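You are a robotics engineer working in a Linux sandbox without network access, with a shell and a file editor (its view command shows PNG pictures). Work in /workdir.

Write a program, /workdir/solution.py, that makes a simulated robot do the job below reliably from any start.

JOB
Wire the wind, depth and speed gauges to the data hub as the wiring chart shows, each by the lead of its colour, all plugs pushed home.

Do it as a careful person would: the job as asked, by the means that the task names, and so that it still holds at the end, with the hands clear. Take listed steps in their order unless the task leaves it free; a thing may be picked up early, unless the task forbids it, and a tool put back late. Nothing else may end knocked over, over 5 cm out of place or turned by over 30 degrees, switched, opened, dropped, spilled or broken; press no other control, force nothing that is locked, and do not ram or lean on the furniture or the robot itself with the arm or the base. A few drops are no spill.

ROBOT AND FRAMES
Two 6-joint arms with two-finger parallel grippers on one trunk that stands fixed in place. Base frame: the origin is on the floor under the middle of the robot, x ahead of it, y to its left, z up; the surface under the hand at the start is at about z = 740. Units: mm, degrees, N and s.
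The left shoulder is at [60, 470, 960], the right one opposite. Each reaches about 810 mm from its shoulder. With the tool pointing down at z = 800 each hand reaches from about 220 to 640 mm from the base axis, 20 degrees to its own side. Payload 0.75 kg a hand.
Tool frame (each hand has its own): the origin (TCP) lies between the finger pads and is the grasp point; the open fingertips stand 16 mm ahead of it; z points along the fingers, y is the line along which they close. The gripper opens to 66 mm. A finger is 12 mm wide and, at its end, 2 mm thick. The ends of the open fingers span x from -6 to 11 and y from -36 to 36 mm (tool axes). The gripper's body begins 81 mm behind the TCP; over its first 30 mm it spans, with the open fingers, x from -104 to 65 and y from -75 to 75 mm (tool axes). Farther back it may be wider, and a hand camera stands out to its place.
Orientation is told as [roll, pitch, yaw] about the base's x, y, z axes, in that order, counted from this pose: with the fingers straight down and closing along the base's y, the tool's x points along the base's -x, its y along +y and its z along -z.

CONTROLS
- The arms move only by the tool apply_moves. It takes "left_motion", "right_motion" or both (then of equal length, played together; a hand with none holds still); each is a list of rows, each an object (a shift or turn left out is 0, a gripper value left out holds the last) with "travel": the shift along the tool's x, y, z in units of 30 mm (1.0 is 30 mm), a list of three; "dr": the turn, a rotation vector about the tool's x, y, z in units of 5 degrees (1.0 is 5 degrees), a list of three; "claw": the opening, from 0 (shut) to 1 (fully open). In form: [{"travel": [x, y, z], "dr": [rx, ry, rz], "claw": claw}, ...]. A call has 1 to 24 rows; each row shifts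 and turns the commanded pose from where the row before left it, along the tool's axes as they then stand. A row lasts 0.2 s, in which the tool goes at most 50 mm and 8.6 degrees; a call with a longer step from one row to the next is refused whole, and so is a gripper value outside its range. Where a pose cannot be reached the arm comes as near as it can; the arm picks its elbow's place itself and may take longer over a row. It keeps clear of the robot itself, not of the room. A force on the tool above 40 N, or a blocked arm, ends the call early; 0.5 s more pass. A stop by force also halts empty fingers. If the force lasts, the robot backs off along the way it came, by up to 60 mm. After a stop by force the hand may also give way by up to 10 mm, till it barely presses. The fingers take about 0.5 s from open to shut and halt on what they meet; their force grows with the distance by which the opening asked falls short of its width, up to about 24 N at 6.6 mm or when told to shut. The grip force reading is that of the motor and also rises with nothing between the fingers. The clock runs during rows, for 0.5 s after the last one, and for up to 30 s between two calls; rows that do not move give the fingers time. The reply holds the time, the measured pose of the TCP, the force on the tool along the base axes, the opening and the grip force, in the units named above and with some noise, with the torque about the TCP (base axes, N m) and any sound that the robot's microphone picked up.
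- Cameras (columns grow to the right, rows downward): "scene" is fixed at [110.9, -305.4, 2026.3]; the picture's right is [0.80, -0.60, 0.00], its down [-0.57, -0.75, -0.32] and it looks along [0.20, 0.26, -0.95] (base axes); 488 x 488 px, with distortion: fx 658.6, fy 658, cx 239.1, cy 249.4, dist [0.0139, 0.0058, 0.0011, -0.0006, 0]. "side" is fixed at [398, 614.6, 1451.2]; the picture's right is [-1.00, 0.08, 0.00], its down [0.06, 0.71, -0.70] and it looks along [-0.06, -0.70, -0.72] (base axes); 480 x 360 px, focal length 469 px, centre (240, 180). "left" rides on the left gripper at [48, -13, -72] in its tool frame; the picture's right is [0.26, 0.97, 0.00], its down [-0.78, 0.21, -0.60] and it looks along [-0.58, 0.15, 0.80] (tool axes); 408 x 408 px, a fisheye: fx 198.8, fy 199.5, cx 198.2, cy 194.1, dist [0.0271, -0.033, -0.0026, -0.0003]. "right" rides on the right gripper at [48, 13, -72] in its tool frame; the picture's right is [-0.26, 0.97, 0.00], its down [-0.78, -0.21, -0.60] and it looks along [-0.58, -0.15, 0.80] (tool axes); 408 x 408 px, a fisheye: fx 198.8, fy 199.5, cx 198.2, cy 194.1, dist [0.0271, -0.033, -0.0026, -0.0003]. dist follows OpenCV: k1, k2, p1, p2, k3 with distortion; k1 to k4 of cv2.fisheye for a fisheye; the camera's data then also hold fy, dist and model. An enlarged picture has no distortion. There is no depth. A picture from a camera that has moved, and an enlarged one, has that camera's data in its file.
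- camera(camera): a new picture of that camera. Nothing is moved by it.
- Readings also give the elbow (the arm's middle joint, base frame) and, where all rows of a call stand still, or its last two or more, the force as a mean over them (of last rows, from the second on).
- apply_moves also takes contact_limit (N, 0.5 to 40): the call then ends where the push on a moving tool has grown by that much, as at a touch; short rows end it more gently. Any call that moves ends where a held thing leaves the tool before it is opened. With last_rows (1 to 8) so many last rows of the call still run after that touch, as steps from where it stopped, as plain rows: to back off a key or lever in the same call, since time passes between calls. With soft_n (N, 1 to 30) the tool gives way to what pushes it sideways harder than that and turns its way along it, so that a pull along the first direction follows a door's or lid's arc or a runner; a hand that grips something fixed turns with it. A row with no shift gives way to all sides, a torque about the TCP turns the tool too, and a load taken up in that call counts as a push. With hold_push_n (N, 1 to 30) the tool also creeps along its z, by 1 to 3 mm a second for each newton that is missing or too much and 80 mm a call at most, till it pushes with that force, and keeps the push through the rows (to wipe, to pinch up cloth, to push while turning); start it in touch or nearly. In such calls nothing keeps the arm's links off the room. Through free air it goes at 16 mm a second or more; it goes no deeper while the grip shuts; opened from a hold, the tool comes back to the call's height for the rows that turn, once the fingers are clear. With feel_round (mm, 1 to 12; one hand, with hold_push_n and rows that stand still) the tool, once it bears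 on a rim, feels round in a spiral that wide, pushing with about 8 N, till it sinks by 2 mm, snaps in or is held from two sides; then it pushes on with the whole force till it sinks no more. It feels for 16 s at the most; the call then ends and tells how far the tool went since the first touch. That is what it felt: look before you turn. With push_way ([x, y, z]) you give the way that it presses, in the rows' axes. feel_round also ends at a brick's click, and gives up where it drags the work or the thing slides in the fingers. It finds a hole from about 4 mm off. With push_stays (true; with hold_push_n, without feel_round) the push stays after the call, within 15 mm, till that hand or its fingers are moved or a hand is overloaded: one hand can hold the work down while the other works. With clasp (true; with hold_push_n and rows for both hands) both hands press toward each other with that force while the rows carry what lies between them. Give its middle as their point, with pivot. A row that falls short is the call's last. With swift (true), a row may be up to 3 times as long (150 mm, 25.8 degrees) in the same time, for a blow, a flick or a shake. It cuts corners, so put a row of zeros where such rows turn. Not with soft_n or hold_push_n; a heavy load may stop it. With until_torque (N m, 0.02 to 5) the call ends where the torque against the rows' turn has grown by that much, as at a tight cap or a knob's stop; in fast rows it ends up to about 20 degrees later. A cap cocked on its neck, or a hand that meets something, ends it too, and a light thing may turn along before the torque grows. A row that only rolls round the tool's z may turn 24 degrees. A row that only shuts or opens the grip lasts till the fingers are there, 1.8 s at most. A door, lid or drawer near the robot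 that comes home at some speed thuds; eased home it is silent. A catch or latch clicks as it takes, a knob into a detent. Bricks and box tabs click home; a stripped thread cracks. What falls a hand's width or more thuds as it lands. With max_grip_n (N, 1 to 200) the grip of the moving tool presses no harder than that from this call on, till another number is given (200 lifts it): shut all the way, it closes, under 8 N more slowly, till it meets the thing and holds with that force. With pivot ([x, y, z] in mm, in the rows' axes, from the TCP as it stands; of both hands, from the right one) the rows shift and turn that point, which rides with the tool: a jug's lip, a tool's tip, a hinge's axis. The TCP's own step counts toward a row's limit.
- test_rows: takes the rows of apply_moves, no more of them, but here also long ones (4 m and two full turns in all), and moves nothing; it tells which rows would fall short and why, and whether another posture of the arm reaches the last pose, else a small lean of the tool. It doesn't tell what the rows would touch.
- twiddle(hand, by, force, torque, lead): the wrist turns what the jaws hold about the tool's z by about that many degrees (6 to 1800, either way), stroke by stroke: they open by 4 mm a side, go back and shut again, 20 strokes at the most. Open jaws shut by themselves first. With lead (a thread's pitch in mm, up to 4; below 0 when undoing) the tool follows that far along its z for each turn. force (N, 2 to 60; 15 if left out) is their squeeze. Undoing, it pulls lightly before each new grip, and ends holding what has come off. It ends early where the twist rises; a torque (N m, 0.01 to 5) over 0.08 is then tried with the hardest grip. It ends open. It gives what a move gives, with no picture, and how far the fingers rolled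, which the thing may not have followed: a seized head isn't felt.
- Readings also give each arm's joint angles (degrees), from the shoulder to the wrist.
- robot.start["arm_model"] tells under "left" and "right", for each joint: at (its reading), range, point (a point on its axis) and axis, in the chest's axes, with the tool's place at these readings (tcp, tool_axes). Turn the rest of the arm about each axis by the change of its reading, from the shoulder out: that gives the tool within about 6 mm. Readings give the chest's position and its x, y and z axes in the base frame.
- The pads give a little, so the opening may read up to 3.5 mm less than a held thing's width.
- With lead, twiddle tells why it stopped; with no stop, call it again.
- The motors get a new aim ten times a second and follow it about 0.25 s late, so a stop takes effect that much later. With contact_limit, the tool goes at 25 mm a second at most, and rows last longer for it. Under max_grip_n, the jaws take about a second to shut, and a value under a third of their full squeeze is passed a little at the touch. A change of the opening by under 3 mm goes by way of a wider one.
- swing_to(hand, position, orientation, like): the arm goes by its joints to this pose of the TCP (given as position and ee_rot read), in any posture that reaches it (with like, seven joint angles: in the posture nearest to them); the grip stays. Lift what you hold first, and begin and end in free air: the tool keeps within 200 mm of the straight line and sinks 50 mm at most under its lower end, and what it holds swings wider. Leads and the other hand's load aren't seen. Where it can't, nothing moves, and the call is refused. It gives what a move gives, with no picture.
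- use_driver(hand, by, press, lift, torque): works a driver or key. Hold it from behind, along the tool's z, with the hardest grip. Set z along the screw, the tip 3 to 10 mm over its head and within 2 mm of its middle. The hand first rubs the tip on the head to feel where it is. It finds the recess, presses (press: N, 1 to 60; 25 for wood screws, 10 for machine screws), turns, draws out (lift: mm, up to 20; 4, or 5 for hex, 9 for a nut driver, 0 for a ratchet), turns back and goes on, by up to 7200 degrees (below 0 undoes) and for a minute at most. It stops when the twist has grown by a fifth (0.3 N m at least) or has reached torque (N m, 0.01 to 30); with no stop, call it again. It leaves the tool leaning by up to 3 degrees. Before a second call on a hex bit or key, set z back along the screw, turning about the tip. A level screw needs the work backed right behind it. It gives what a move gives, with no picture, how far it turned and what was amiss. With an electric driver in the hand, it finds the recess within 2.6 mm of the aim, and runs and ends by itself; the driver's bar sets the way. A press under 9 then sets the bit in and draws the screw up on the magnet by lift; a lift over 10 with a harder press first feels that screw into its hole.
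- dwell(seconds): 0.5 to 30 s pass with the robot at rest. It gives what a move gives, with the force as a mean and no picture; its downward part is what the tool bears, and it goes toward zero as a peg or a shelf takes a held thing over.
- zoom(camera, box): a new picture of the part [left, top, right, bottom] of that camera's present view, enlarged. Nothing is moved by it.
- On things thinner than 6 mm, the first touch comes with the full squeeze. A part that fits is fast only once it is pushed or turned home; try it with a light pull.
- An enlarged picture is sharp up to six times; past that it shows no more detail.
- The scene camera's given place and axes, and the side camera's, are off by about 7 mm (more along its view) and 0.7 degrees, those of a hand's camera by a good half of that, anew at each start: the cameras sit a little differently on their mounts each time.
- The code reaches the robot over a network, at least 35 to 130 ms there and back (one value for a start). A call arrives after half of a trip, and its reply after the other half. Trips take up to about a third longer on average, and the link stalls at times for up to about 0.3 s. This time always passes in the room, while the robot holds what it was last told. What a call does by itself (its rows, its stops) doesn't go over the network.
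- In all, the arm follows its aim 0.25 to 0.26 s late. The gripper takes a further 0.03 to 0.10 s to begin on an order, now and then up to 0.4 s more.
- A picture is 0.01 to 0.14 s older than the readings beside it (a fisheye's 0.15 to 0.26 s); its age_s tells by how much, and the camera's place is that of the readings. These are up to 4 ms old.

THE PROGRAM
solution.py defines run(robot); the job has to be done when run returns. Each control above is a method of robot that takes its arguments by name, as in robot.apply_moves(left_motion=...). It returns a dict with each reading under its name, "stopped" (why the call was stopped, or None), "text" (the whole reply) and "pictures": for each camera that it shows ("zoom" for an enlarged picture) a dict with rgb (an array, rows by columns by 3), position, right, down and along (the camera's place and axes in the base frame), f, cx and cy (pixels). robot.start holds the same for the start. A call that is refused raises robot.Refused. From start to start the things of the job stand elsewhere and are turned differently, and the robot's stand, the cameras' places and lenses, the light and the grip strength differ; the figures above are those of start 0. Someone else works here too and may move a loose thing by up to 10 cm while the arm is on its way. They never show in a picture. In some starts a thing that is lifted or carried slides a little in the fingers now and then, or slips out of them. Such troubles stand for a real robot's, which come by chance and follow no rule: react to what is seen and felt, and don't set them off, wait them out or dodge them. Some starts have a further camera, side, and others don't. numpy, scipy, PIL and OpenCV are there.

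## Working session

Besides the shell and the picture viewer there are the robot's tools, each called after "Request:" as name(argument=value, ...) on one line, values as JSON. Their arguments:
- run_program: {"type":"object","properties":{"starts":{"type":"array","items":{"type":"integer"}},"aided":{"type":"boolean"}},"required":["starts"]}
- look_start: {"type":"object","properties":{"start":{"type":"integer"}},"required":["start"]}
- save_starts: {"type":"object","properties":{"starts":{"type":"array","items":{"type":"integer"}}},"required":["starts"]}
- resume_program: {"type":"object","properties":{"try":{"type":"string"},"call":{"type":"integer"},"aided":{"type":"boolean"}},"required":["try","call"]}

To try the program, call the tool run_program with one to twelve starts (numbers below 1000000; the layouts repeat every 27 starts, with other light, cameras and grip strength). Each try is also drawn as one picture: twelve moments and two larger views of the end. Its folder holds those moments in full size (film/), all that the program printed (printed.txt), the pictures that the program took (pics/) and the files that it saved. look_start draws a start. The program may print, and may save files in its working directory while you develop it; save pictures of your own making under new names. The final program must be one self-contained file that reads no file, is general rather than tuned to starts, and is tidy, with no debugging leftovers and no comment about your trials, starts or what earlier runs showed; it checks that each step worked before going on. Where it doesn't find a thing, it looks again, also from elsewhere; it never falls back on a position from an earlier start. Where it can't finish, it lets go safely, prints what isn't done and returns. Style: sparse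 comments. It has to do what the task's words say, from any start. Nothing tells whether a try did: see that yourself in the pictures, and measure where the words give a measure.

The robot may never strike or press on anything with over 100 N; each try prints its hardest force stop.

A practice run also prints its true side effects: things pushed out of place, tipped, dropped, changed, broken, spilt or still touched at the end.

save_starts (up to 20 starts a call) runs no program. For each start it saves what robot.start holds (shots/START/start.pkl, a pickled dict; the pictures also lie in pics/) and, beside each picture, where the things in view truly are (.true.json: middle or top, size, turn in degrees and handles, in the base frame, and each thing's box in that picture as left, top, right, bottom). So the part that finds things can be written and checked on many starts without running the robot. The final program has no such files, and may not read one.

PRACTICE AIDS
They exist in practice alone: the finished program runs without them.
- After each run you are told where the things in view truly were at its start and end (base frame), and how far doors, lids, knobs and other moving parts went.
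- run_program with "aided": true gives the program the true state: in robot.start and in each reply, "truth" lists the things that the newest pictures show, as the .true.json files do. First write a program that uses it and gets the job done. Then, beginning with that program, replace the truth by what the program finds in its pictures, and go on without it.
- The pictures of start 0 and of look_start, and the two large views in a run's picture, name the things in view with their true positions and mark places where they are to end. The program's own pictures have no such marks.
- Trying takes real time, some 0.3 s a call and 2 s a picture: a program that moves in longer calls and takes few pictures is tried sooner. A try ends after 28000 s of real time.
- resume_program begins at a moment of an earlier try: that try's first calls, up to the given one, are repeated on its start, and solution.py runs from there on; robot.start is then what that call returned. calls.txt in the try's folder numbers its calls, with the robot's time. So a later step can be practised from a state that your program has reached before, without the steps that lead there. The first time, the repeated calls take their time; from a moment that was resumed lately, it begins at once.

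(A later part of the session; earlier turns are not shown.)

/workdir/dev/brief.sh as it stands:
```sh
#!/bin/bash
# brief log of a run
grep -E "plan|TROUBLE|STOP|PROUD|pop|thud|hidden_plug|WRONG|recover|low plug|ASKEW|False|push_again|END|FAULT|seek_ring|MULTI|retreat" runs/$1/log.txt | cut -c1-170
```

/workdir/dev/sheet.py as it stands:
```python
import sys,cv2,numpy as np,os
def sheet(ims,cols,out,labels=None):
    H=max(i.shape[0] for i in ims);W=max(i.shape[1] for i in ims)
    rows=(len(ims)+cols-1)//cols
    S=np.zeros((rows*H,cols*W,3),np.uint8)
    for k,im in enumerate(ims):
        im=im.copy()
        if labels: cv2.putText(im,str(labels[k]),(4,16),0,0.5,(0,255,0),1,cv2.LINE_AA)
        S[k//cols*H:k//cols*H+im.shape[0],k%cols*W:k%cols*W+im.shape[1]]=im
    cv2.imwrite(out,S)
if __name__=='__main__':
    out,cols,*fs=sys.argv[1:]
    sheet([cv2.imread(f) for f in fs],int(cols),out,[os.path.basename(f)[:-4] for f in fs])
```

View /workdir/tmp/s.png

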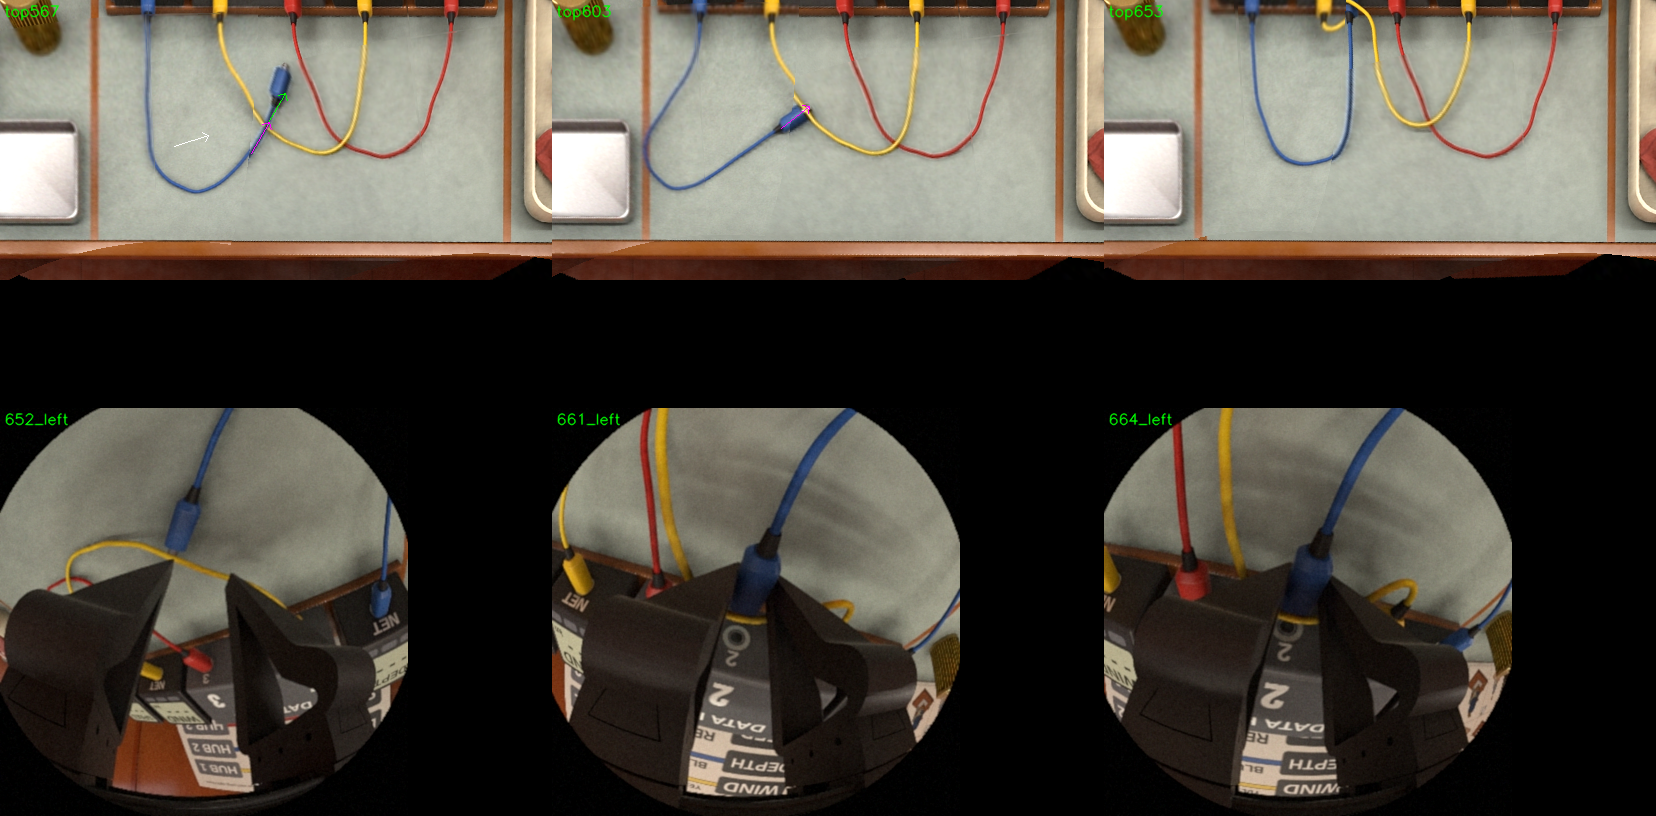

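```bash
cd /workdir && sed -n 1,330p dev/p1_core.py
```

```text
"""Wires the wind, depth and speed gauges to the data hub as the wiring chart shows.

Lengths are in mm and angles in degrees; a pose is a 4 x 4 matrix. The world frame is the base
frame as the scene camera sees it. Each hand ties its readings to it by looking at the sockets.
"""
from collections import namedtuple
from contextlib import suppress
from itertools import permutations, product

import cv2
import numpy as np
from scipy.ndimage import gaussian_filter1d, map_coordinates
from scipy.spatial.transform import Rotation

TABLE_Z = 740.0
LEFT = np.array([0.0, 1.0, 0.0])
UP = np.array([0.0, 0.0, 1.0])
TOOL_DOWN = np.diag([-1.0, 1.0, -1.0])
FINGERTIP = np.array([4.0, 0.0, 15.5])
FULL_OPENING = 66.0
APPROACH_OPENING = 28.0
TRUNK_CLEARANCE = 240.0
SIGHT_SPREAD = (3, 3, 3, 1, 1, 1)
JOINT_PLAY = np.array([0.11, 0.72, 0.26, 0.0, 0.15, 0.0])
JOINT_GRAIN = 0.03
JOINT_STIFFNESS = np.array([36.0, 80.0, 70.0, 27.0, 40.0, 15.0])

# Panel frame: origin in the hub's middle socket, x into the socket, z up.
SOCKET_HEIGHT = 42.0
HUB_SOCKETS = (55.0, 0.0, -55.0)
GAUGE_SOCKETS = (137.5, -137.5, -237.5)
SOCKETS = HUB_SOCKETS + GAUGE_SOCKETS
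RING_OUTER, RING_INNER = 9.85, 6.44
DISPLAY_MIDDLE = np.array([43.0, 0.0, 50.0])
DISPLAYS = DISPLAY_MIDDLE + np.outer(GAUGE_SOCKETS, LEFT)
DISPLAY_UP = np.array([0.893, 0.0, 0.450])
DISPLAY_HALF = (35.3, 27.1)
CHART_FOOT = np.array([107.0, 0.0, -SOCKET_HEIGHT])
CHART_UP = np.array([0.5, 0.0, 0.866])
COLOURS = ("red", "yellow", "blue")

# Plug frame: origin in the middle of the body's front face, x along the pin.
PIN_LENGTH = 10.0
PLUG_MIDDLE = np.array([-17.0, 0.0, 0.0])
PLUG_HALF = 8.0
BODY_PROFILE = ((0.0, 7.9, 4.0), (-30.4, 8.0, 4.0), (-34.8, 4.95, 3.2))
SLEEVE_PROFILE = ((-34.8, 4.2, 2.0), (-45.0, 2.95, 2.0))
SLEEVE_END = np.array([-45.0, 0.0, 0.0])
PLUG_FACETS = 20
CABLE_LENGTH = 360.0
CABLE_HALF = 2.0
CABLE_STEP = 5.0


class Trouble(Exception):
    """A step didn't work and has to be tried anew."""


# ---------------------------------------------------------------- geometry

def turn(vector):
    return Rotation.from_rotvec(vector, degrees=True).as_matrix()


def turn_vector(matrix):
    return Rotation.from_matrix(matrix).as_rotvec(degrees=True)


def pose(position=(0, 0, 0), rotation=np.eye(3)):
    result = np.eye(4)
    result[:3, :3], result[:3, 3] = rotation, position
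    return result


def level_pose(position, heading):
    return pose(position, turn([0, 0, heading]))


def heading_of(frame):
    return np.degrees(np.arctan2(frame[1, 0], frame[0, 0]))


def dip_of(frame):
    return -np.degrees(np.arcsin(frame[2, 0]))


def wrap(angle):
    return (angle + 180) % 360 - 180


def inv(frame):
    return np.linalg.inv(frame)


def apply(frame, points):
    return np.asarray(points, float) @ frame[:3, :3].T + frame[:3, 3]


def raised(frame, height):
    return pose(height * UP) @ frame


def unit(vectors):
    return vectors / (np.linalg.norm(vectors, axis=-1, keepdims=True) + 1e-12)


class View:
    """A picture with its camera."""

    def __init__(self, data, correction=np.eye(4)):
        self.rgb = np.asarray(data["rgb"])
        axes = Rotation.from_matrix(np.array([data["right"], data["down"], data["along"]], float).T)
        self.frame = correction @ pose(data["position"], axes.as_matrix())
        self.focal = np.array([data["f"], data.get("fy", data["f"])], float)
        self.centre = np.array([data["cx"], data["cy"]], float) - 0.5
        self.dist = np.array(data.get("dist", np.zeros(5)), float)
        self.fisheye = data.get("model") == "fisheye"

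    @property
    def eye(self):
        return self.frame[:3, 3]

    def project(self, points):
        x, y, z = np.moveaxis((np.asarray(points, float) - self.eye) @ self.frame[:3, :3], -1, 0)
        k = self.dist
        if self.fisheye:
            radius = np.hypot(x, y) + 1e-9
            angle = np.minimum(np.arctan2(radius, z), 1.5)
            scale = angle * np.polyval([k[3], k[2], k[1], k[0], 1], angle ** 2) / radius
            u, v = x * scale, y * scale
        else:
            x, y = x / np.maximum(z, 1e-3), y / np.maximum(z, 1e-3)
            r2 = np.minimum(x * x + y * y, 4.0)
            scale = np.polyval([k[4], k[1], k[0], 1], r2)
            u = x * scale + 2 * k[2] * x * y + k[3] * (r2 + 2 * x * x)
            v = y * scale + 2 * k[3] * x * y + k[2] * (r2 + 2 * y * y)
        return np.stack([u, v], -1) * self.focal + self.centre

    def ray(self, pixels):
        """The directions of pixels of a fisheye's or an enlarged picture."""
        flat = (pixels - self.centre) / self.focal
        if self.fisheye:
            flat = cv2.fisheye.undistortPoints(flat.reshape(-1, 1, 2), np.eye(3), self.dist).reshape(flat.shape)
        return unit(np.insert(flat, 2, 1, axis=-1) @ self.frame[:3, :3].T)

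    def inside(self, pixels, margin=1.0):
        size = np.array(self.rgb.shape[1::-1])
        return np.all((pixels >= margin) & (pixels <= size - 1 - margin), axis=-1)

    def box(self, points):
        """The square part of this picture that holds the points."""
        pixels = self.project(points)
        size = np.array(self.rgb.shape[1::-1])
        low, high = np.clip(pixels.min(0), 0, size), np.clip(pixels.max(0), 0, size)
        side = np.clip((high - low).max(), size.min() / 6, size.min())
        corner = np.clip((low + high - side) / 2, 0, size - side)
        return [int(v) for v in np.concatenate([corner, corner + side])]

    def sample(self, points):
        """The colours seen at a grid of points, and which of the points are in the picture."""
        pixels = self.project(points)
        grid = np.clip(pixels, -9, 9999).astype(np.float32)
        return cv2.remap(self.rgb, grid, None, cv2.INTER_LINEAR), self.inside(pixels)


def plane_grid(origin, first, second, shape):
    rows, columns = np.indices(shape)
    return origin + rows[..., None] * np.asarray(first) + columns[..., None] * np.asarray(second)


def cube(middle, half):
    return np.asarray(middle) + (np.indices((2, 2, 2)).reshape(3, -1).T * 2 - 1) * half


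# ---------------------------------------------------------------- fitting shapes to edges

def find_edges(signal, pixels, normals, reach, least_step):
    """The steepest rise of the signal along each normal, within reach (pixels)."""
    steps = np.linspace(-1, 1, 33)
    lines = pixels[:, None] + normals[:, None] * (reach[:, None] * steps)[..., None]
    values = map_coordinates(signal, [lines[..., 1], lines[..., 0]], order=1, mode="nearest")
    slope = gaussian_filter1d(values, 1.6, axis=1, order=1)
    best = (slope * (1 - 0.3 * steps ** 2))[:, 1:-1].argmax(1) + 1
    row = np.arange(len(pixels))
    before, peak, after = (slope[row, best + k] for k in (-1, 0, 1))
    shift = np.clip(0.5 * (before - after) / (before - 2 * peak + after - 1e-9), -1, 1)
    rise = values[row, np.minimum(best + 8, 32)] - values[row, np.maximum(best - 8, 0)]
    good = (rise > least_step) & (best > 1) & (best < 31)
    return pixels + normals * ((best + shift - 16) / 16 * reach)[:, None], good


def fit_shape(frame, pivot, spread, pictures, outline, reaches, least_step):
    """Moves a shape until its outline lies on the pictures' edges.

    pivot is the frame in which the correction is reckoned, and spread its expected size (shifts,
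    then turns). pictures holds pairs of a view and its signal. outline(view, frame) gives points
    of the shape and, in the picture, the normals toward their bright side. Returns the new frame
    and, for each picture, the points and whether they lie on an edge.
    """
    spread = np.asarray(spread, float)
    local = inv(pivot) @ frame

    def moved(x):
        return pivot @ pose(x[:3] * spread[:3], turn(x[3:] * spread[3:])) @ local

    def misses(x):
        now = moved(x)
        return np.concatenate([((view.project(apply(now, points)) - found) * normals).sum(1) / noise
                               for view, points, normals, found, _, noise in edges])

    x = np.zeros(6)
    for reach in reaches:
        edges = []
        for view, signal in pictures:
            points, normals = outline(view, moved(x))
            places = apply(moved(x), points)
            pixels = view.project(places)
            scale = view.focal[0] / np.linalg.norm(places - view.eye, axis=1)
            found, good = find_edges(signal, pixels, normals, np.maximum(reach * scale, 2.5), least_step)
            good &= view.inside(pixels, 3)
            edges.append((view, points, normals, found, good, np.maximum(0.3 * reach * scale, 0.6)))
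        usable = np.concatenate([edge[4] for edge in edges])
        for _ in range(4):
            miss = misses(x)
            slopes = np.stack([(misses(x + 1e-3 * e) - miss) / 1e-3 for e in np.eye(6)], 1)
            weighted = slopes.T * (0.5 * usable / (1 + miss ** 2) ** 2)
            x = x - np.linalg.solve(weighted @ slopes + np.eye(6), weighted @ miss + x)
    hits = usable & (np.abs(misses(x)) < 1.3)
    parts = np.split(hits, np.cumsum([len(edge[1]) for edge in edges])[:-1])
    return moved(x), [(edge[1], part) for edge, part in zip(edges, parts)]


# ---------------------------------------------------------------- the panel

def panel_marks():
    """Points on the edges of the socket rings and the displays, with the way to the bright side."""
    angles = np.linspace(0, 2 * np.pi, 32, endpoint=False)
    radial = np.stack([0 * angles, np.cos(angles), np.sin(angles)], 1)
    along = np.linspace(-0.8, 0.8, 12)[:, None]
    points, ways = [], []
    for y in SOCKETS:
        points += [y * LEFT + RING_OUTER * radial, y * LEFT + RING_INNER * radial]
        ways += [-radial, radial]
    wide, high = DISPLAY_HALF[0] * LEFT, DISPLAY_HALF[1] * DISPLAY_UP
    for y in GAUGE_SOCKETS:
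        for out, side in ((wide, high), (-wide, high), (high, wide), (-high, wide)):
            points.append(DISPLAY_MIDDLE + y * LEFT + out + along * side)
            ways.append(np.tile(-unit(out), (len(along), 1)))
    points, ways = np.vstack(points), np.vstack(ways)
    faces = np.where(points[:, :1] > 1, np.cross(DISPLAY_UP, LEFT), [1.0, 0.0, 0.0])
    return points, ways, np.cross(faces, ways)


def panel_outline(view, frame):
    points, ways, tangents = panel_marks()
    pixels = view.project(apply(frame, points))
    normals = unit(view.project(apply(frame, points + 0.1 * tangents)) - pixels)[:, ::-1] * [1, -1]
    across = view.project(apply(frame, points + 0.1 * ways)) - pixels
    return points, normals * np.sign((normals * across).sum(1))[:, None]


def display_outline(view, frame):
    points, normals = panel_outline(view, frame)
    return points[points[:, 0] > 1], normals[points[:, 0] > 1]


def paleness(rgb):
    return cv2.GaussianBlur(rgb.min(2).astype(np.float32), (0, 0), 0.6)


def ring_shares(marks):
    """For each socket, the largest share of its ring's edge that one picture confirmed."""
    return {y: max(hits[np.linalg.norm(points - [0, y, 0], axis=1) < 11].mean() for points, hits in marks)
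            for y in SOCKETS}


def display_template(sight, plane, cell):
    """How a display shows on a plane through its middle: bright, in a dark frame."""
    spots = plane_grid([-30 * cell, -30 * cell, 0], [cell, 0, 0], [0, cell, 0], (61, 61)) @ plane[:3, :3].T
    normal = np.cross(DISPLAY_UP, LEFT)
    spots -= np.multiply.outer(spots @ normal / (sight @ normal), sight)
    beyond = np.maximum(np.abs(spots @ LEFT) - DISPLAY_HALF[0], np.abs(spots @ DISPLAY_UP) - DISPLAY_HALF[1])
    inside, around = beyond < -1, (beyond > 1) & (beyond < 5.5)
    return inside / inside.sum() - around / around.sum()


def spot_panel(view, near, half, lean=0.0):
    """The rough pose of the panel, sought in a rectangle that leans so far: three displays in a row."""
    cell, best = 2.0, (20, None)
    plane = pose(DISPLAY_MIDDLE, turn(-lean * LEFT))
    templates = [display_template(middle - apply(inv(near), view.eye), plane, cell) for middle in DISPLAYS]
    spots = plane_grid([-half[0] - 60, -half[1] - 300, 0], [cell, 0, 0], [0, cell, 0], np.add(half, (60, 300)))
    for heading in np.arange(-16, 17, 2.0):
        frame = near @ plane @ level_pose([0, 0, 0], heading)
        colours, seen = view.sample(apply(frame, spots))
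        each = [np.roll(cv2.filter2D(colours[..., 1], cv2.CV_32F, template) * seen, -round(y / cell), 1)
                for y, template in zip(GAUGE_SOCKETS, templates)]
        loose = [cv2.dilate(likeness, np.ones((3, 7))) for likeness in each]
        score = np.mean([*loose, np.min(loose, 0), np.mean(each, 0)], 0)[30:-30, 150:-150]
        if score.max() > best[0]:
            shift = spots[30:-30, 150:-150][np.unravel_index(score.argmax(), score.shape)]
            best = (score.max(), frame @ pose(shift) @ inv(plane))
    return best[1]


def fit_displays(views, rough, pivot, spread):
    """The panel's pose from the displays' edges, and the share of them that bears it out."""
    pictures = [(view, paleness(view.rgb)) for view in views]
    panel, marks = fit_shape(rough, pivot, spread, pictures, display_outline, (8, 6, 4, 3), 25)
    return panel, np.any([hits for _, hits in marks], 0).mean()


def spot_rings(view, panel):
    """Where rings show on the panel's front plane, as (y, z) in the panel's frame."""
    cell = 0.7
    grid = plane_grid([0, -320, -55], [0, 0, cell], [0, cell, 0], (158, 770))
    colours, seen = view.sample(apply(panel, grid))
    picture = np.log(paleness(colours) + 25)
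    radius = np.hypot(*(np.indices((39, 39)) - 19)) * cell
    score = np.full(picture.shape, -1.0, np.float32)
    for scale in (0.82, 0.9, 1.0, 1.1, 1.2):
        ring = (radius > RING_INNER * scale) & (radius < RING_OUTER * scale)
        template = cv2.GaussianBlur(ring.astype(np.float32), (0, 0), 1.2)
        match = cv2.matchTemplate(picture, template, cv2.TM_CCOEFF_NORMED)
        score[19:-19, 19:-19] = np.maximum(score[19:-19, 19:-19], match)
    peaks = (score == cv2.dilate(score, np.ones((21, 21)))) & (score > 0.5) & seen
    return grid[peaks][:, 1:]


def match_rings(view, panel):
```

```bash
cd /workdir && sed -n 330,604p dev/p1_core.py; cat dev/ed.py; cat dev/faults.py
```

```text
def match_rings(view, panel):
    """The panel's rough pose in a hand's picture, from the spacing of the rings in it."""
    spots, sockets = spot_rings(view, panel), np.array(SOCKETS)
    eye = apply(inv(panel), view.eye)
    seen = unit(np.insert(spots, 0, 0, axis=1) - eye)
    spread = np.array([15, 15, 10, 4, 4, 4.0])
    pivot = pose(view.eye, panel[:3, :3])

    def sight_lines(x):
        places = np.outer(sockets, LEFT) - eye
        return unit(places @ turn(x[3:] * spread[3:]).T + x[:3] * spread[:3])

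    best = (np.inf, None)
    for spot in range(len(spots)):
        for socket in np.flatnonzero(np.abs(sockets - spots[spot, 0]) < 60):
            x, pairs = np.zeros(6), np.array([[socket], [spot]])
            for gate in (0.07, 0.04, 0.02, 0.012):
                for _ in range(2):
                    lines = sight_lines(x)[pairs[0]]
                    miss = (lines - seen[pairs[1]]).ravel() / 0.004
                    slopes = np.stack([(sight_lines(x + 1e-3 * e)[pairs[0]] - lines).ravel() / 4e-6
                                       for e in np.eye(6)], 1)
                    x = x - np.linalg.solve(slopes.T @ slopes + np.eye(6), slopes.T @ miss + x)
                gaps = np.linalg.norm(sight_lines(x)[:, None] - seen, axis=2)
                near = np.flatnonzero(gaps.min(1) < gate)
                pairs = np.array([near, gaps.argmin(1)[near]])
            cost = x @ x - 10 * len(near)
            if len(near) >= 3 and cost < best[0]:
                best = (cost, pivot @ pose(x[:3] * spread[:3], turn(x[3:] * spread[3:])) @ inv(pivot) @ panel)
    return best[1]


# ---------------------------------------------------------------- plugs

def solid(profile):
    angles = np.arange(PLUG_FACETS) * 2 * np.pi / PLUG_FACETS
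    circle = np.stack([np.cos(angles), np.sin(angles)], 1).round(9)
    return np.vstack([np.insert(half * np.sign(circle) * np.abs(circle) ** (2 / squareness), 0, x, axis=1)
                      for x, half, squareness in profile])


BODY, SLEEVE = solid(BODY_PROFILE), solid(SLEEVE_PROFILE)


def tint(rgb, colour):
    """How strongly each pixel shows a lead's colour."""
    red, green, blue = np.moveaxis(rgb.astype(np.float32), -1, 0)
    return {"red": red - (green + blue) / 2, "yellow": (red + green) / 2 - blue, "blue": blue - red}[colour]


def colour_masks(balanced):
    """The pixels of each lead's colour, in a picture whose pale ground is 1 in all channels."""
    hue, saturation, value = np.moveaxis(cv2.cvtColor(np.float32(balanced), cv2.COLOR_RGB2HSV), -1, 0)
    lit = value > 0.22
    glaring = (value > 0.95) & (saturation > 0.25) & (np.abs(hue - 62) < 11)
    return {"red": lit & (saturation > 0.42) & (np.abs(wrap(hue - 355)) < 17),
            "yellow": lit & (saturation > 0.33) & (np.abs(hue - 46) < 15) | glaring,
            "blue": lit & (saturation > 0.30) & (np.abs(hue - 222) < 22)}


def plug_outline(view, frame):
    """The body's outline, and the black sleeve's where the body lies behind it."""
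    hulls = []
    for corners in (BODY, SLEEVE):
        pixels = view.project(apply(frame, corners)).astype(np.float32)
        order = cv2.convexHull(pixels, returnPoints=False)[:, 0]
        hulls.append((corners[order], pixels[order]))
    millimetre = view.focal[0] / np.linalg.norm(frame[:3, 3] - view.eye)
    from_behind = apply(inv(frame), view.eye)[0] < SLEEVE[0, 0]
    points, normals = [], []
    for (corners, pixels), (_, other), sign in zip(hulls, hulls[::-1], (1, -1)):
        for a, b, start, end in zip(corners, np.roll(corners, -1, 0), pixels, np.roll(pixels, -1, 0)):
            normal = unit(end - start)[::-1] * [1, -1]
            normal *= sign * np.sign((pixels.mean(0) - start) @ normal)
            count = round(np.linalg.norm(end - start) / millimetre / 0.6)
            for t in (np.arange(count) + 0.5) / max(count, 1):
                depth = cv2.pointPolygonTest(other, tuple(map(float, start + t * (end - start))), True)
                shown = sign > 0 or (from_behind and max(a[0], b[0]) > SLEEVE[0, 0] - 1)
                if shown and -sign * depth > 0.8 * millimetre:
                    points.append(a + t * (b - a))
                    normals.append(normal)
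    return np.array(points), np.array(normals)


def fit_plug(view, colour, frame, spread, reaches):
    """A plug's pose in an enlarged picture, and the share of its outline that bears it out."""
    signal = cv2.GaussianBlur(tint(view.rgb, colour), (0, 0), 0.8)
    pivot = frame @ pose([-20, 0, 0])
    frame, marks = fit_shape(frame, pivot, spread, [(view, signal)], plug_outline, reaches, 10)
    return frame, marks[0][1].mean()


def fit_askew_plug(view, colour, frame, spread, twists):
    """Like fit_plug, for a plug that may be rolled, tipped and turned by one of the twists; the roll is left out."""
    reaches, pivot = (6, 4, 2, 1, 1), frame @ pose(PLUG_MIDDLE)
    plug, share = fit_plug(view, colour, frame, spread, reaches)
    needed = share + 0.12
    for twist in twists:
        if needed < 1:
            start = pivot @ pose(rotation=Rotation.from_euler("xyz", twist, degrees=True).as_matrix()) @ pose(-PLUG_MIDDLE)
            other, other_share = fit_plug(view, colour, start, np.maximum(spread, [0, 0, 0, 8, 6, 0]), reaches)
            if other_share > needed:
                plug, share, needed = other, other_share, other_share + 0.02
    roll = np.degrees(np.arctan2(plug[:3, 2] @ frame[:3, 1], plug[:3, 1] @ frame[:3, 1]))
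    return plug @ pose(rotation=turn([roll, 0, 0])), share


def white_of(colours):
    """The colour of the pale ground among the colours."""
    paler = colours.min(1) >= np.percentile(colours.min(1), 55)
    return np.median(colours[paler], 0) + 1


class TopView:
    """A level rectangle of the counter as the views show it, seen from straight above."""
    CELL = 1.25
    COUNTER_CAST = np.array([1.0, 0.98, 1.06])

    def __init__(self, views, frame, half):
        self.views, self.frame, self.half = views, frame, half
        shape = tuple(int(2 * h / self.CELL) for h in half)
        self.grid = apply(frame, plane_grid([-half[0], -half[1], 0], [self.CELL, 0, 0], [0, self.CELL, 0], shape))
        self.eyes = np.array([view.eye for view in views])
        pictures, seen = map(np.array, zip(*(view.sample(self.grid) for view in views)))
        if not seen.any(axis=(1, 2)).all():
            raise Trouble("the counter isn't in the picture")
        self.source = np.argmax([unit(self.grid - view.eye) @ view.frame[:3, 2] for view in views] + seen, 0)
        self.whites = [white_of(picture[part]) * self.COUNTER_CAST for picture, part in zip(pictures, seen)]
        self.rgb = np.choose(self.source[..., None], [picture / white for picture, white in zip(pictures, self.whites)])
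        self.masks = colour_masks(self.rgb)
        self.dark = np.float32(np.clip(2.2 - 4.0 * self.rgb.max(2), 0, 1) * seen.any(0))

    def cells(self, points):
        return np.round((points - self.grid[0, 0]) @ self.frame[:3, :2] / self.CELL).astype(np.int32)

    def at(self, picture, points):
        """A picture's values at points of the rectangle."""
        return picture[tuple(np.moveaxis(np.clip(self.cells(points), 0, np.array(picture.shape[:2]) - 1), -1, 0))]

    def beneath(self, point):
        """Where a point above the rectangle shows in it."""
        eye = self.eyes[self.at(self.source, point)]
        return eye + (point - eye) * (self.frame[2, 3] - eye[2]) / (point[2] - eye[2])

    def others(self, colour):
        return np.any([mask for name, mask in self.masks.items() if name != colour], 0)

    def front_edge(self):
        """Where the counter ends toward the robot, along the rectangle's x."""
        rows = np.median(self.rgb[:, self.rgb.shape[1] // 5:-self.rgb.shape[1] // 5], 1) * self.COUNTER_CAST
        foreign = (rows.max(1) > 1.25 * rows.min(1)) | (rows.mean(1) < 0.5)
        last = np.flatnonzero(np.append(True, foreign[:len(foreign) // 2]))[-1]
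        return (last - len(rows) / 2) * self.CELL

    def follow(self, colour, plug):
        """Poses along a plug's cable, as far as it shows, each heading back toward the plug."""
        own = cv2.GaussianBlur(np.float32(self.masks[colour]), (0, 0), 1.0)
        shown = own + 0.3 * self.others(colour)
        ahead = np.outer([-3, -6, -9, -12, -16], [1, 0, 0])
        bends = np.arange(-48, 49, 6)
        here = level_pose(self.beneath(apply(plug, SLEEVE_END)), heading_of(plug))
        path = []
        while len(path) * CABLE_STEP < CABLE_LENGTH:
            options = [here @ level_pose([0, 0, 0], bend) for bend in bends]
            scores = [self.at(shown, apply(option, ahead)).mean() for option in options] - 0.002 * np.abs(bends)
            if scores.max() < 0.08:
                break
            here = options[scores.argmax()] @ pose([-CABLE_STEP, 0, 0])
            path.append(here)
        while path and self.at(own, path[-1][:3, 3]) < 0.2:
            path.pop()
        return path

    def stamp(self, corners, heading, eye):
        """The outline of a part of a plug, as an eye sees it in its share of the rectangle."""
        share = self.grid[::8, ::8][self.source[::8, ::8] == eye]
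        sight = (share.mean(0) - self.eyes[eye]) @ self.frame[:3, :3]
        points = (corners - PLUG_MIDDLE) @ turn([0, 0, heading]).T
        flat = (points[:, :2] - points[:, 2:] * sight[:2] / sight[2])[:, ::-1] / self.CELL + 32
        picture = np.zeros((65, 65), np.uint8)
        cv2.fillConvexPoly(picture, cv2.convexHull((flat * 16).astype(np.int32)), 1, shift=4)
        return np.float32(picture)

    def likeness(self, mask, heading, eye):
        """How much each place looks like a plug with this heading: body, black sleeve and cable."""
        sleeve, body, cable = (self.stamp(corners, heading, eye) for corners in
                               (SLEEVE * [1, 0.7, 0.7], BODY, cube([-51, 0, -1], [3, 1, 1])))
        rim = cv2.dilate(body, np.ones((9, 9))) - cv2.dilate(body, np.ones((3, 3)))
        body = np.float32(body > sleeve)
        shape = cv2.filter2D(mask, -1, body / body.sum() - rim / rim.sum(), borderType=cv2.BORDER_REPLICATE)
        tail = cv2.filter2D(self.dark * (1 - mask), -1, sleeve / sleeve.sum())
        lead = cv2.filter2D(cv2.dilate(mask, np.ones((5, 5))), -1, cable / cable.sum())
        return shape * (0.6 + 0.25 * tail + 0.15 * lead) * (self.source == eye)

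    def plugs(self, colour):
        """Plugs of a colour as (score, pose), the best first."""
        mask = np.float32(self.masks[colour])
        headings = np.arange(0, 360, 7.5)
        scores = [sum(self.likeness(mask, heading, eye) for eye in np.unique(self.source[::8, ::8]))
                  for heading in headings]
        best, way = np.max(scores, 0), np.argmax(scores, 0)
        found = []
        while best.max() > 0.35 and len(found) < 8:
            at = np.unravel_index(best.argmax(), best.shape)
            plug = level_pose(self.grid[at], heading_of(self.frame) + headings[way[at]]) @ pose(-PLUG_MIDDLE)
            found.append((float(best[at]), plug))
            offset = np.abs(apply(inv(plug), self.grid) - PLUG_MIDDLE)
            best[(offset[..., 0] < 30) & (offset[..., 1] < 13)] = 0
        return found


# ---------------------------------------------------------------- the chart

def patch(view, frame, half, cell=0.5):
    """The brightness of a rectangle in a frame's x-y plane."""
    shape = (round(2 * half[1] / cell), round(2 * half[0] / cell))
    colours, _ = view.sample(apply(frame, plane_grid([-half[0], half[1], 0], [0, -cell, 0], [cell, 0, 0], shape)))
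    return np.float32(colours[..., 1])


def sheet(middle, right, up):
    """The frame of a flat label."""
    normal = unit(np.cross(right, up))
    return pose(middle, np.stack([right, np.cross(normal, right), normal], 1))


def chart_lines(view, panel):
    """For each colour, the frames of the left and the right end of its line on the chart."""
    grid = apply(panel, plane_grid(CHART_FOOT + 330 * CHART_UP + 300 * LEFT, -CHART_UP, -LEFT, (290, 700)))
    colours, _ = view.sample(grid)
    lines = {}
    for colour, mask in colour_masks((colours / white_of(colours[60:230, 280:420].reshape(-1, 3))) ** 1.5).items():
        bar = cv2.blur(np.float32(mask), (101, 7))
        bar -= np.maximum(np.roll(bar, 17, 0), np.roll(bar, -17, 0))
        parts = cv2.connectedComponents(cv2.dilate(np.uint8(mask), np.ones((3, 7))))[1]
        line = grid[mask & (parts == parts.flat[(bar * mask).argmax()])]
        if bar.max() < 0.5 or not 120 < np.ptp(line[:, 1]) < 190:
            raise Trouble(f"the {colour} line on the chart isn't to be seen")
        middle = line.mean(0)
        right = np.linalg.svd(line - middle, full_matrices=False)[2][0]
        right *= -np.sign(right[1])
        ends = np.percentile((line - middle) @ right, [0.5, 99.5])
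        lines[colour] = [sheet(middle + end * right, right, panel[:3, :3] @ CHART_UP) for end in ends]
    return lines


def word_match(word, label, widths, heights):
    """How well a word, enlarged by one of these factors each way, shows in a label."""
    return max(cv2.matchTemplate(label, cv2.resize(word, None, fx=width, fy=height), cv2.TM_CCOEFF_NORMED).max()
               for width in widths for height in heights)


def read_wiring(view, panel):
    """Which colour each socket takes, by likening the chart's labels to the writing over the sockets."""
    matches = {}
    for colour, (start, end) in chart_lines(view, panel).items():
        name = patch(view, start @ pose([-54, 0, 0]), (58, 24))
        number = patch(view, end @ pose([91, 0, 0]), (19, 24))
        for y in SOCKETS:
            top = panel @ sheet(DISPLAY_MIDDLE + y * LEFT, -LEFT, DISPLAY_UP)
            if y in GAUGE_SOCKETS:
                title = -patch(view, top @ pose([0, 17, 0]), (32, 8.5))
                matches[y, colour] = word_match(title, name, np.arange(1.35, 1.65, 0.04), (1.4, 1.55, 1.7))
            else:
                digit = patch(view, top @ pose([0, -23, 0]), (10, 17))
                matches[y, colour] = word_match(digit, number, (1.0, 1.15, 1.3), (0.85, 0.95, 1.05))
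    wiring = {}
    for sockets in (GAUGE_SOCKETS, HUB_SOCKETS):
        readings = sorted((np.mean([matches[pair] for pair in zip(sockets, order)]), order)
                          for order in permutations(COLOURS))
        (second, _), (best, order) = readings[-2:]
        if best < 0.5 or best - second < 0.04:
            raise Trouble("the chart's labels aren't clear")
        wiring.update(zip(sockets, order))
    return wiring
def sub(path, a, b, n=1):
    s=open(path).read(); assert s.count(a)>=1,(path,a)
    if n==1: assert s.count(a)==1,(path,a,s.count(a))
    open(path,'w').write(s.replace(a,b))
def between(path, a, b, new):
    s=open(path).read(); i=s.index(a); j=s.index(b,i); open(path,'w').write(s[:i]+new+s[j:])
P1,P2,P3='/workdir/dev/p1_core.py','/workdir/dev/p2_arm.py','/workdir/dev/p3_job.py'


# ================================================================ FAULTS
_rng = np.random.default_rng()
_F = {'push': 0, 'line': 0, 'hide': 0, 'rec': 0, 'pick': 0}
_when = dict(zip(('half', 'shift', 'drop'), _rng.permutation(5)[:3] + 1))
_ph0 = Job.push_home
def _ph(j, hand, socket):
    if not _F.get('again'):
        _F['push'] += 1
        if _F['push'] == _when['half']:
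            say('FAULT half pushed')
            hand.move(j.aim(socket, 7), step=1.0, rest=3, way=socket[:3, 0], force=3)
            hand.move(hand.pose, rest=2)
            return True
    return _ph0(j, hand, socket)
Job.push_home = _ph
_pa0 = Job.push_again
def _pa(j, *a):
    _F['again'] = True
    try: return _pa0(j, *a)
    finally: _F['again'] = False
Job.push_again = _pa
_pi0 = Job.plug_in
def _pi(j, hand, y, grip):
    _F['line'] += 1
    if _F['line'] == _when['shift']:
        d = _rng.choice([-1, 1]) * 13
        e = _rng.uniform(-6, 6); say('FAULT shift', d, e); hand.correct(pose([0, d, e]))
    if _F['line'] == _when['drop']:
        say('FAULT drop')
        j.carry(hand, j.socket(y, j.roll_for(hand, grip, y)) @ pose([-STAND_OFF - PIN_LENGTH, 0, 0]))
        hand.grip(24); hand.grip(0)
        _F['rec'] = 1
    return _pi0(j, hand, y, grip)
Job.plug_in = _pi
_rc0 = Job.recover
def _rc(j, hand):
    if _F['rec'] == 1:
        _F['rec'] = 2; say('FAULT recover'); raise Trouble('injected')
    return _rc0(j, hand)
Job.recover = _rc
_lp0 = Job.loose_plugs
def _lp(j, colour):
    if len(j.gaps) == 5 and j.anchors(colour) and _F['hide'] < len(j.misses) + 99 and not _F.get('hidden'):
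        say('FAULT hide', colour); return []
    return _lp0(j, colour)
Job.loose_plugs = _lp
_hp0 = Job.hidden_plug
def _hp(j, c):
    _F['hidden'] = True
    return _hp0(j, c)
Job.hidden_plug = _hp

_trace(Hand, 'retreat', lambda r, h, *a: f"{h.pose[:3, 3]}")
```

```bash
cd /workdir && bash dev/brief.sh 033_start0 | cut -c1-200; ls runs/033_start0/dbg/top*; cd runs/033_start0 && python3 ../../dev/sheet.py ../../tmp/s.png 3 dbg/top*.png
```

```text
[ 38   50] plan blue (-114,-210 h30) -> 137.5: right pitch 0 ASIDE RELAY to (-230,-175 h75)
[ 55   84] plan red (-140,-86 h-30) -> -237.5: right pitch 25 roll 0
[ 65  105] FAULT shift -13 -5.3941596463556465
[ 68  110] sight ring 0.92 tip [-36.3   9.9   6.1] apex [-19.8  -0.1  -7.4] pitch 23.5 shift [ 3.   2.8 -1.1] tilt [-2.9 -1.   5.2] MULTI first 0.16 n 5
[ 86  136] plan red (-42,12 h30) -> -55.0: left pitch 25 roll -10
[104  167] FAULT half pushed
[112  180] take_stock b:(-62,-291 h22)(-214,-158 h67) y:(-155,116 h67)(-102,60 h82) gaps {-237.5: 0.6, -55.0: 5.0} z2032 0 PROUD
[128  207] push_again 
[131  212] plan yellow (-102,60 h82) -> -137.5: left pitch 15 RELAY to (-150,-40 h-0)
[149  247] plan yellow (-129,14 h30) -> -137.5: right pitch 25 roll 0
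[154  260]    ASKEW lying 0.81 -> 1.0 moved [-1.8 -0.2  1.7] turned [ 2.6  2.  -1.1]
[162  271]    ASKEW held 0.75 -> 0.96 moved [-1.2 -0.1  0.7] turned [ 3.4  0.3 -0.9]
[165  274]    ASKEW held 0.72 -> 0.92 moved [-1.2 -0.1  0.7] turned [ 3.4  0.3 -0.9]
[180  298] plan yellow (-170,49 h67) -> 55.0: left pitch 25 roll 0
[206  344] plan blue (-62,-291 h22) -> 0.0: right pitch 0 CABLE41 cost 35 open 16 RELAY to (-168,-250 h-21)
[222  371] plan blue (-130,-245 h22) -> 0.0: right pitch 15 RELAY to (-150,35 h45)
[241  404] plan blue (-175,-79 h-23) -> 0.0: left pitch 25 cost 8 open 22 roll 0
[252  423] FAULT drop
[258  431]    low plug share 0.06
[258  431] sight TROUBLE the blue plug isn't in the fingers as it should be
[258  431] plug_in TROUBLE the blue plug isn't in the fingers as it should be
[258  431] FAULT recover
[260  434] retreat [441.1  65.3 844. ]
[263  439] plan blue (-95,94 h67) -> 137.5: left pitch 25 roll 0
[289  481] FAULT hide blue
[311  500] FAULT hide blue
[333  517] FAULT hide blue
[333  517] FAULT hide blue
[333  517] hidden_plug blue ['(-106,34 h-48)']
[333  517] plan blue (-106,34 h-48) -> 0.0: left pitch 15 CABLE41 cost 35 open 16 RELAY to (-145,133 h-69)
[349  545] plan blue (-119,102 h-75) -> 0.0: left pitch 25 roll 0
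[374  586] enter False [0. 0.] [-0.  -3.9  1.1]
[391  612] END
runs/033_start0/dbg/top038.png
runs/033_start0/dbg/top055.png
runs/033_start0/dbg/top086.png
runs/033_start0/dbg/top112.png
runs/033_start0/dbg/top131.png
runs/033_start0/dbg/top149.png
runs/033_start0/dbg/top180.png
runs/033_start0/dbg/top206.png
runs/033_start0/dbg/top222.png
runs/033_start0/dbg/top241.png
runs/033_start0/dbg/top263.png
runs/033_start0/dbg/top289.png
runs/033_start0/dbg/top311.png
runs/033_start0/dbg/top333.png
runs/033_start0/dbg/top349.png
runs/033_start0/dbg/top391.png
```

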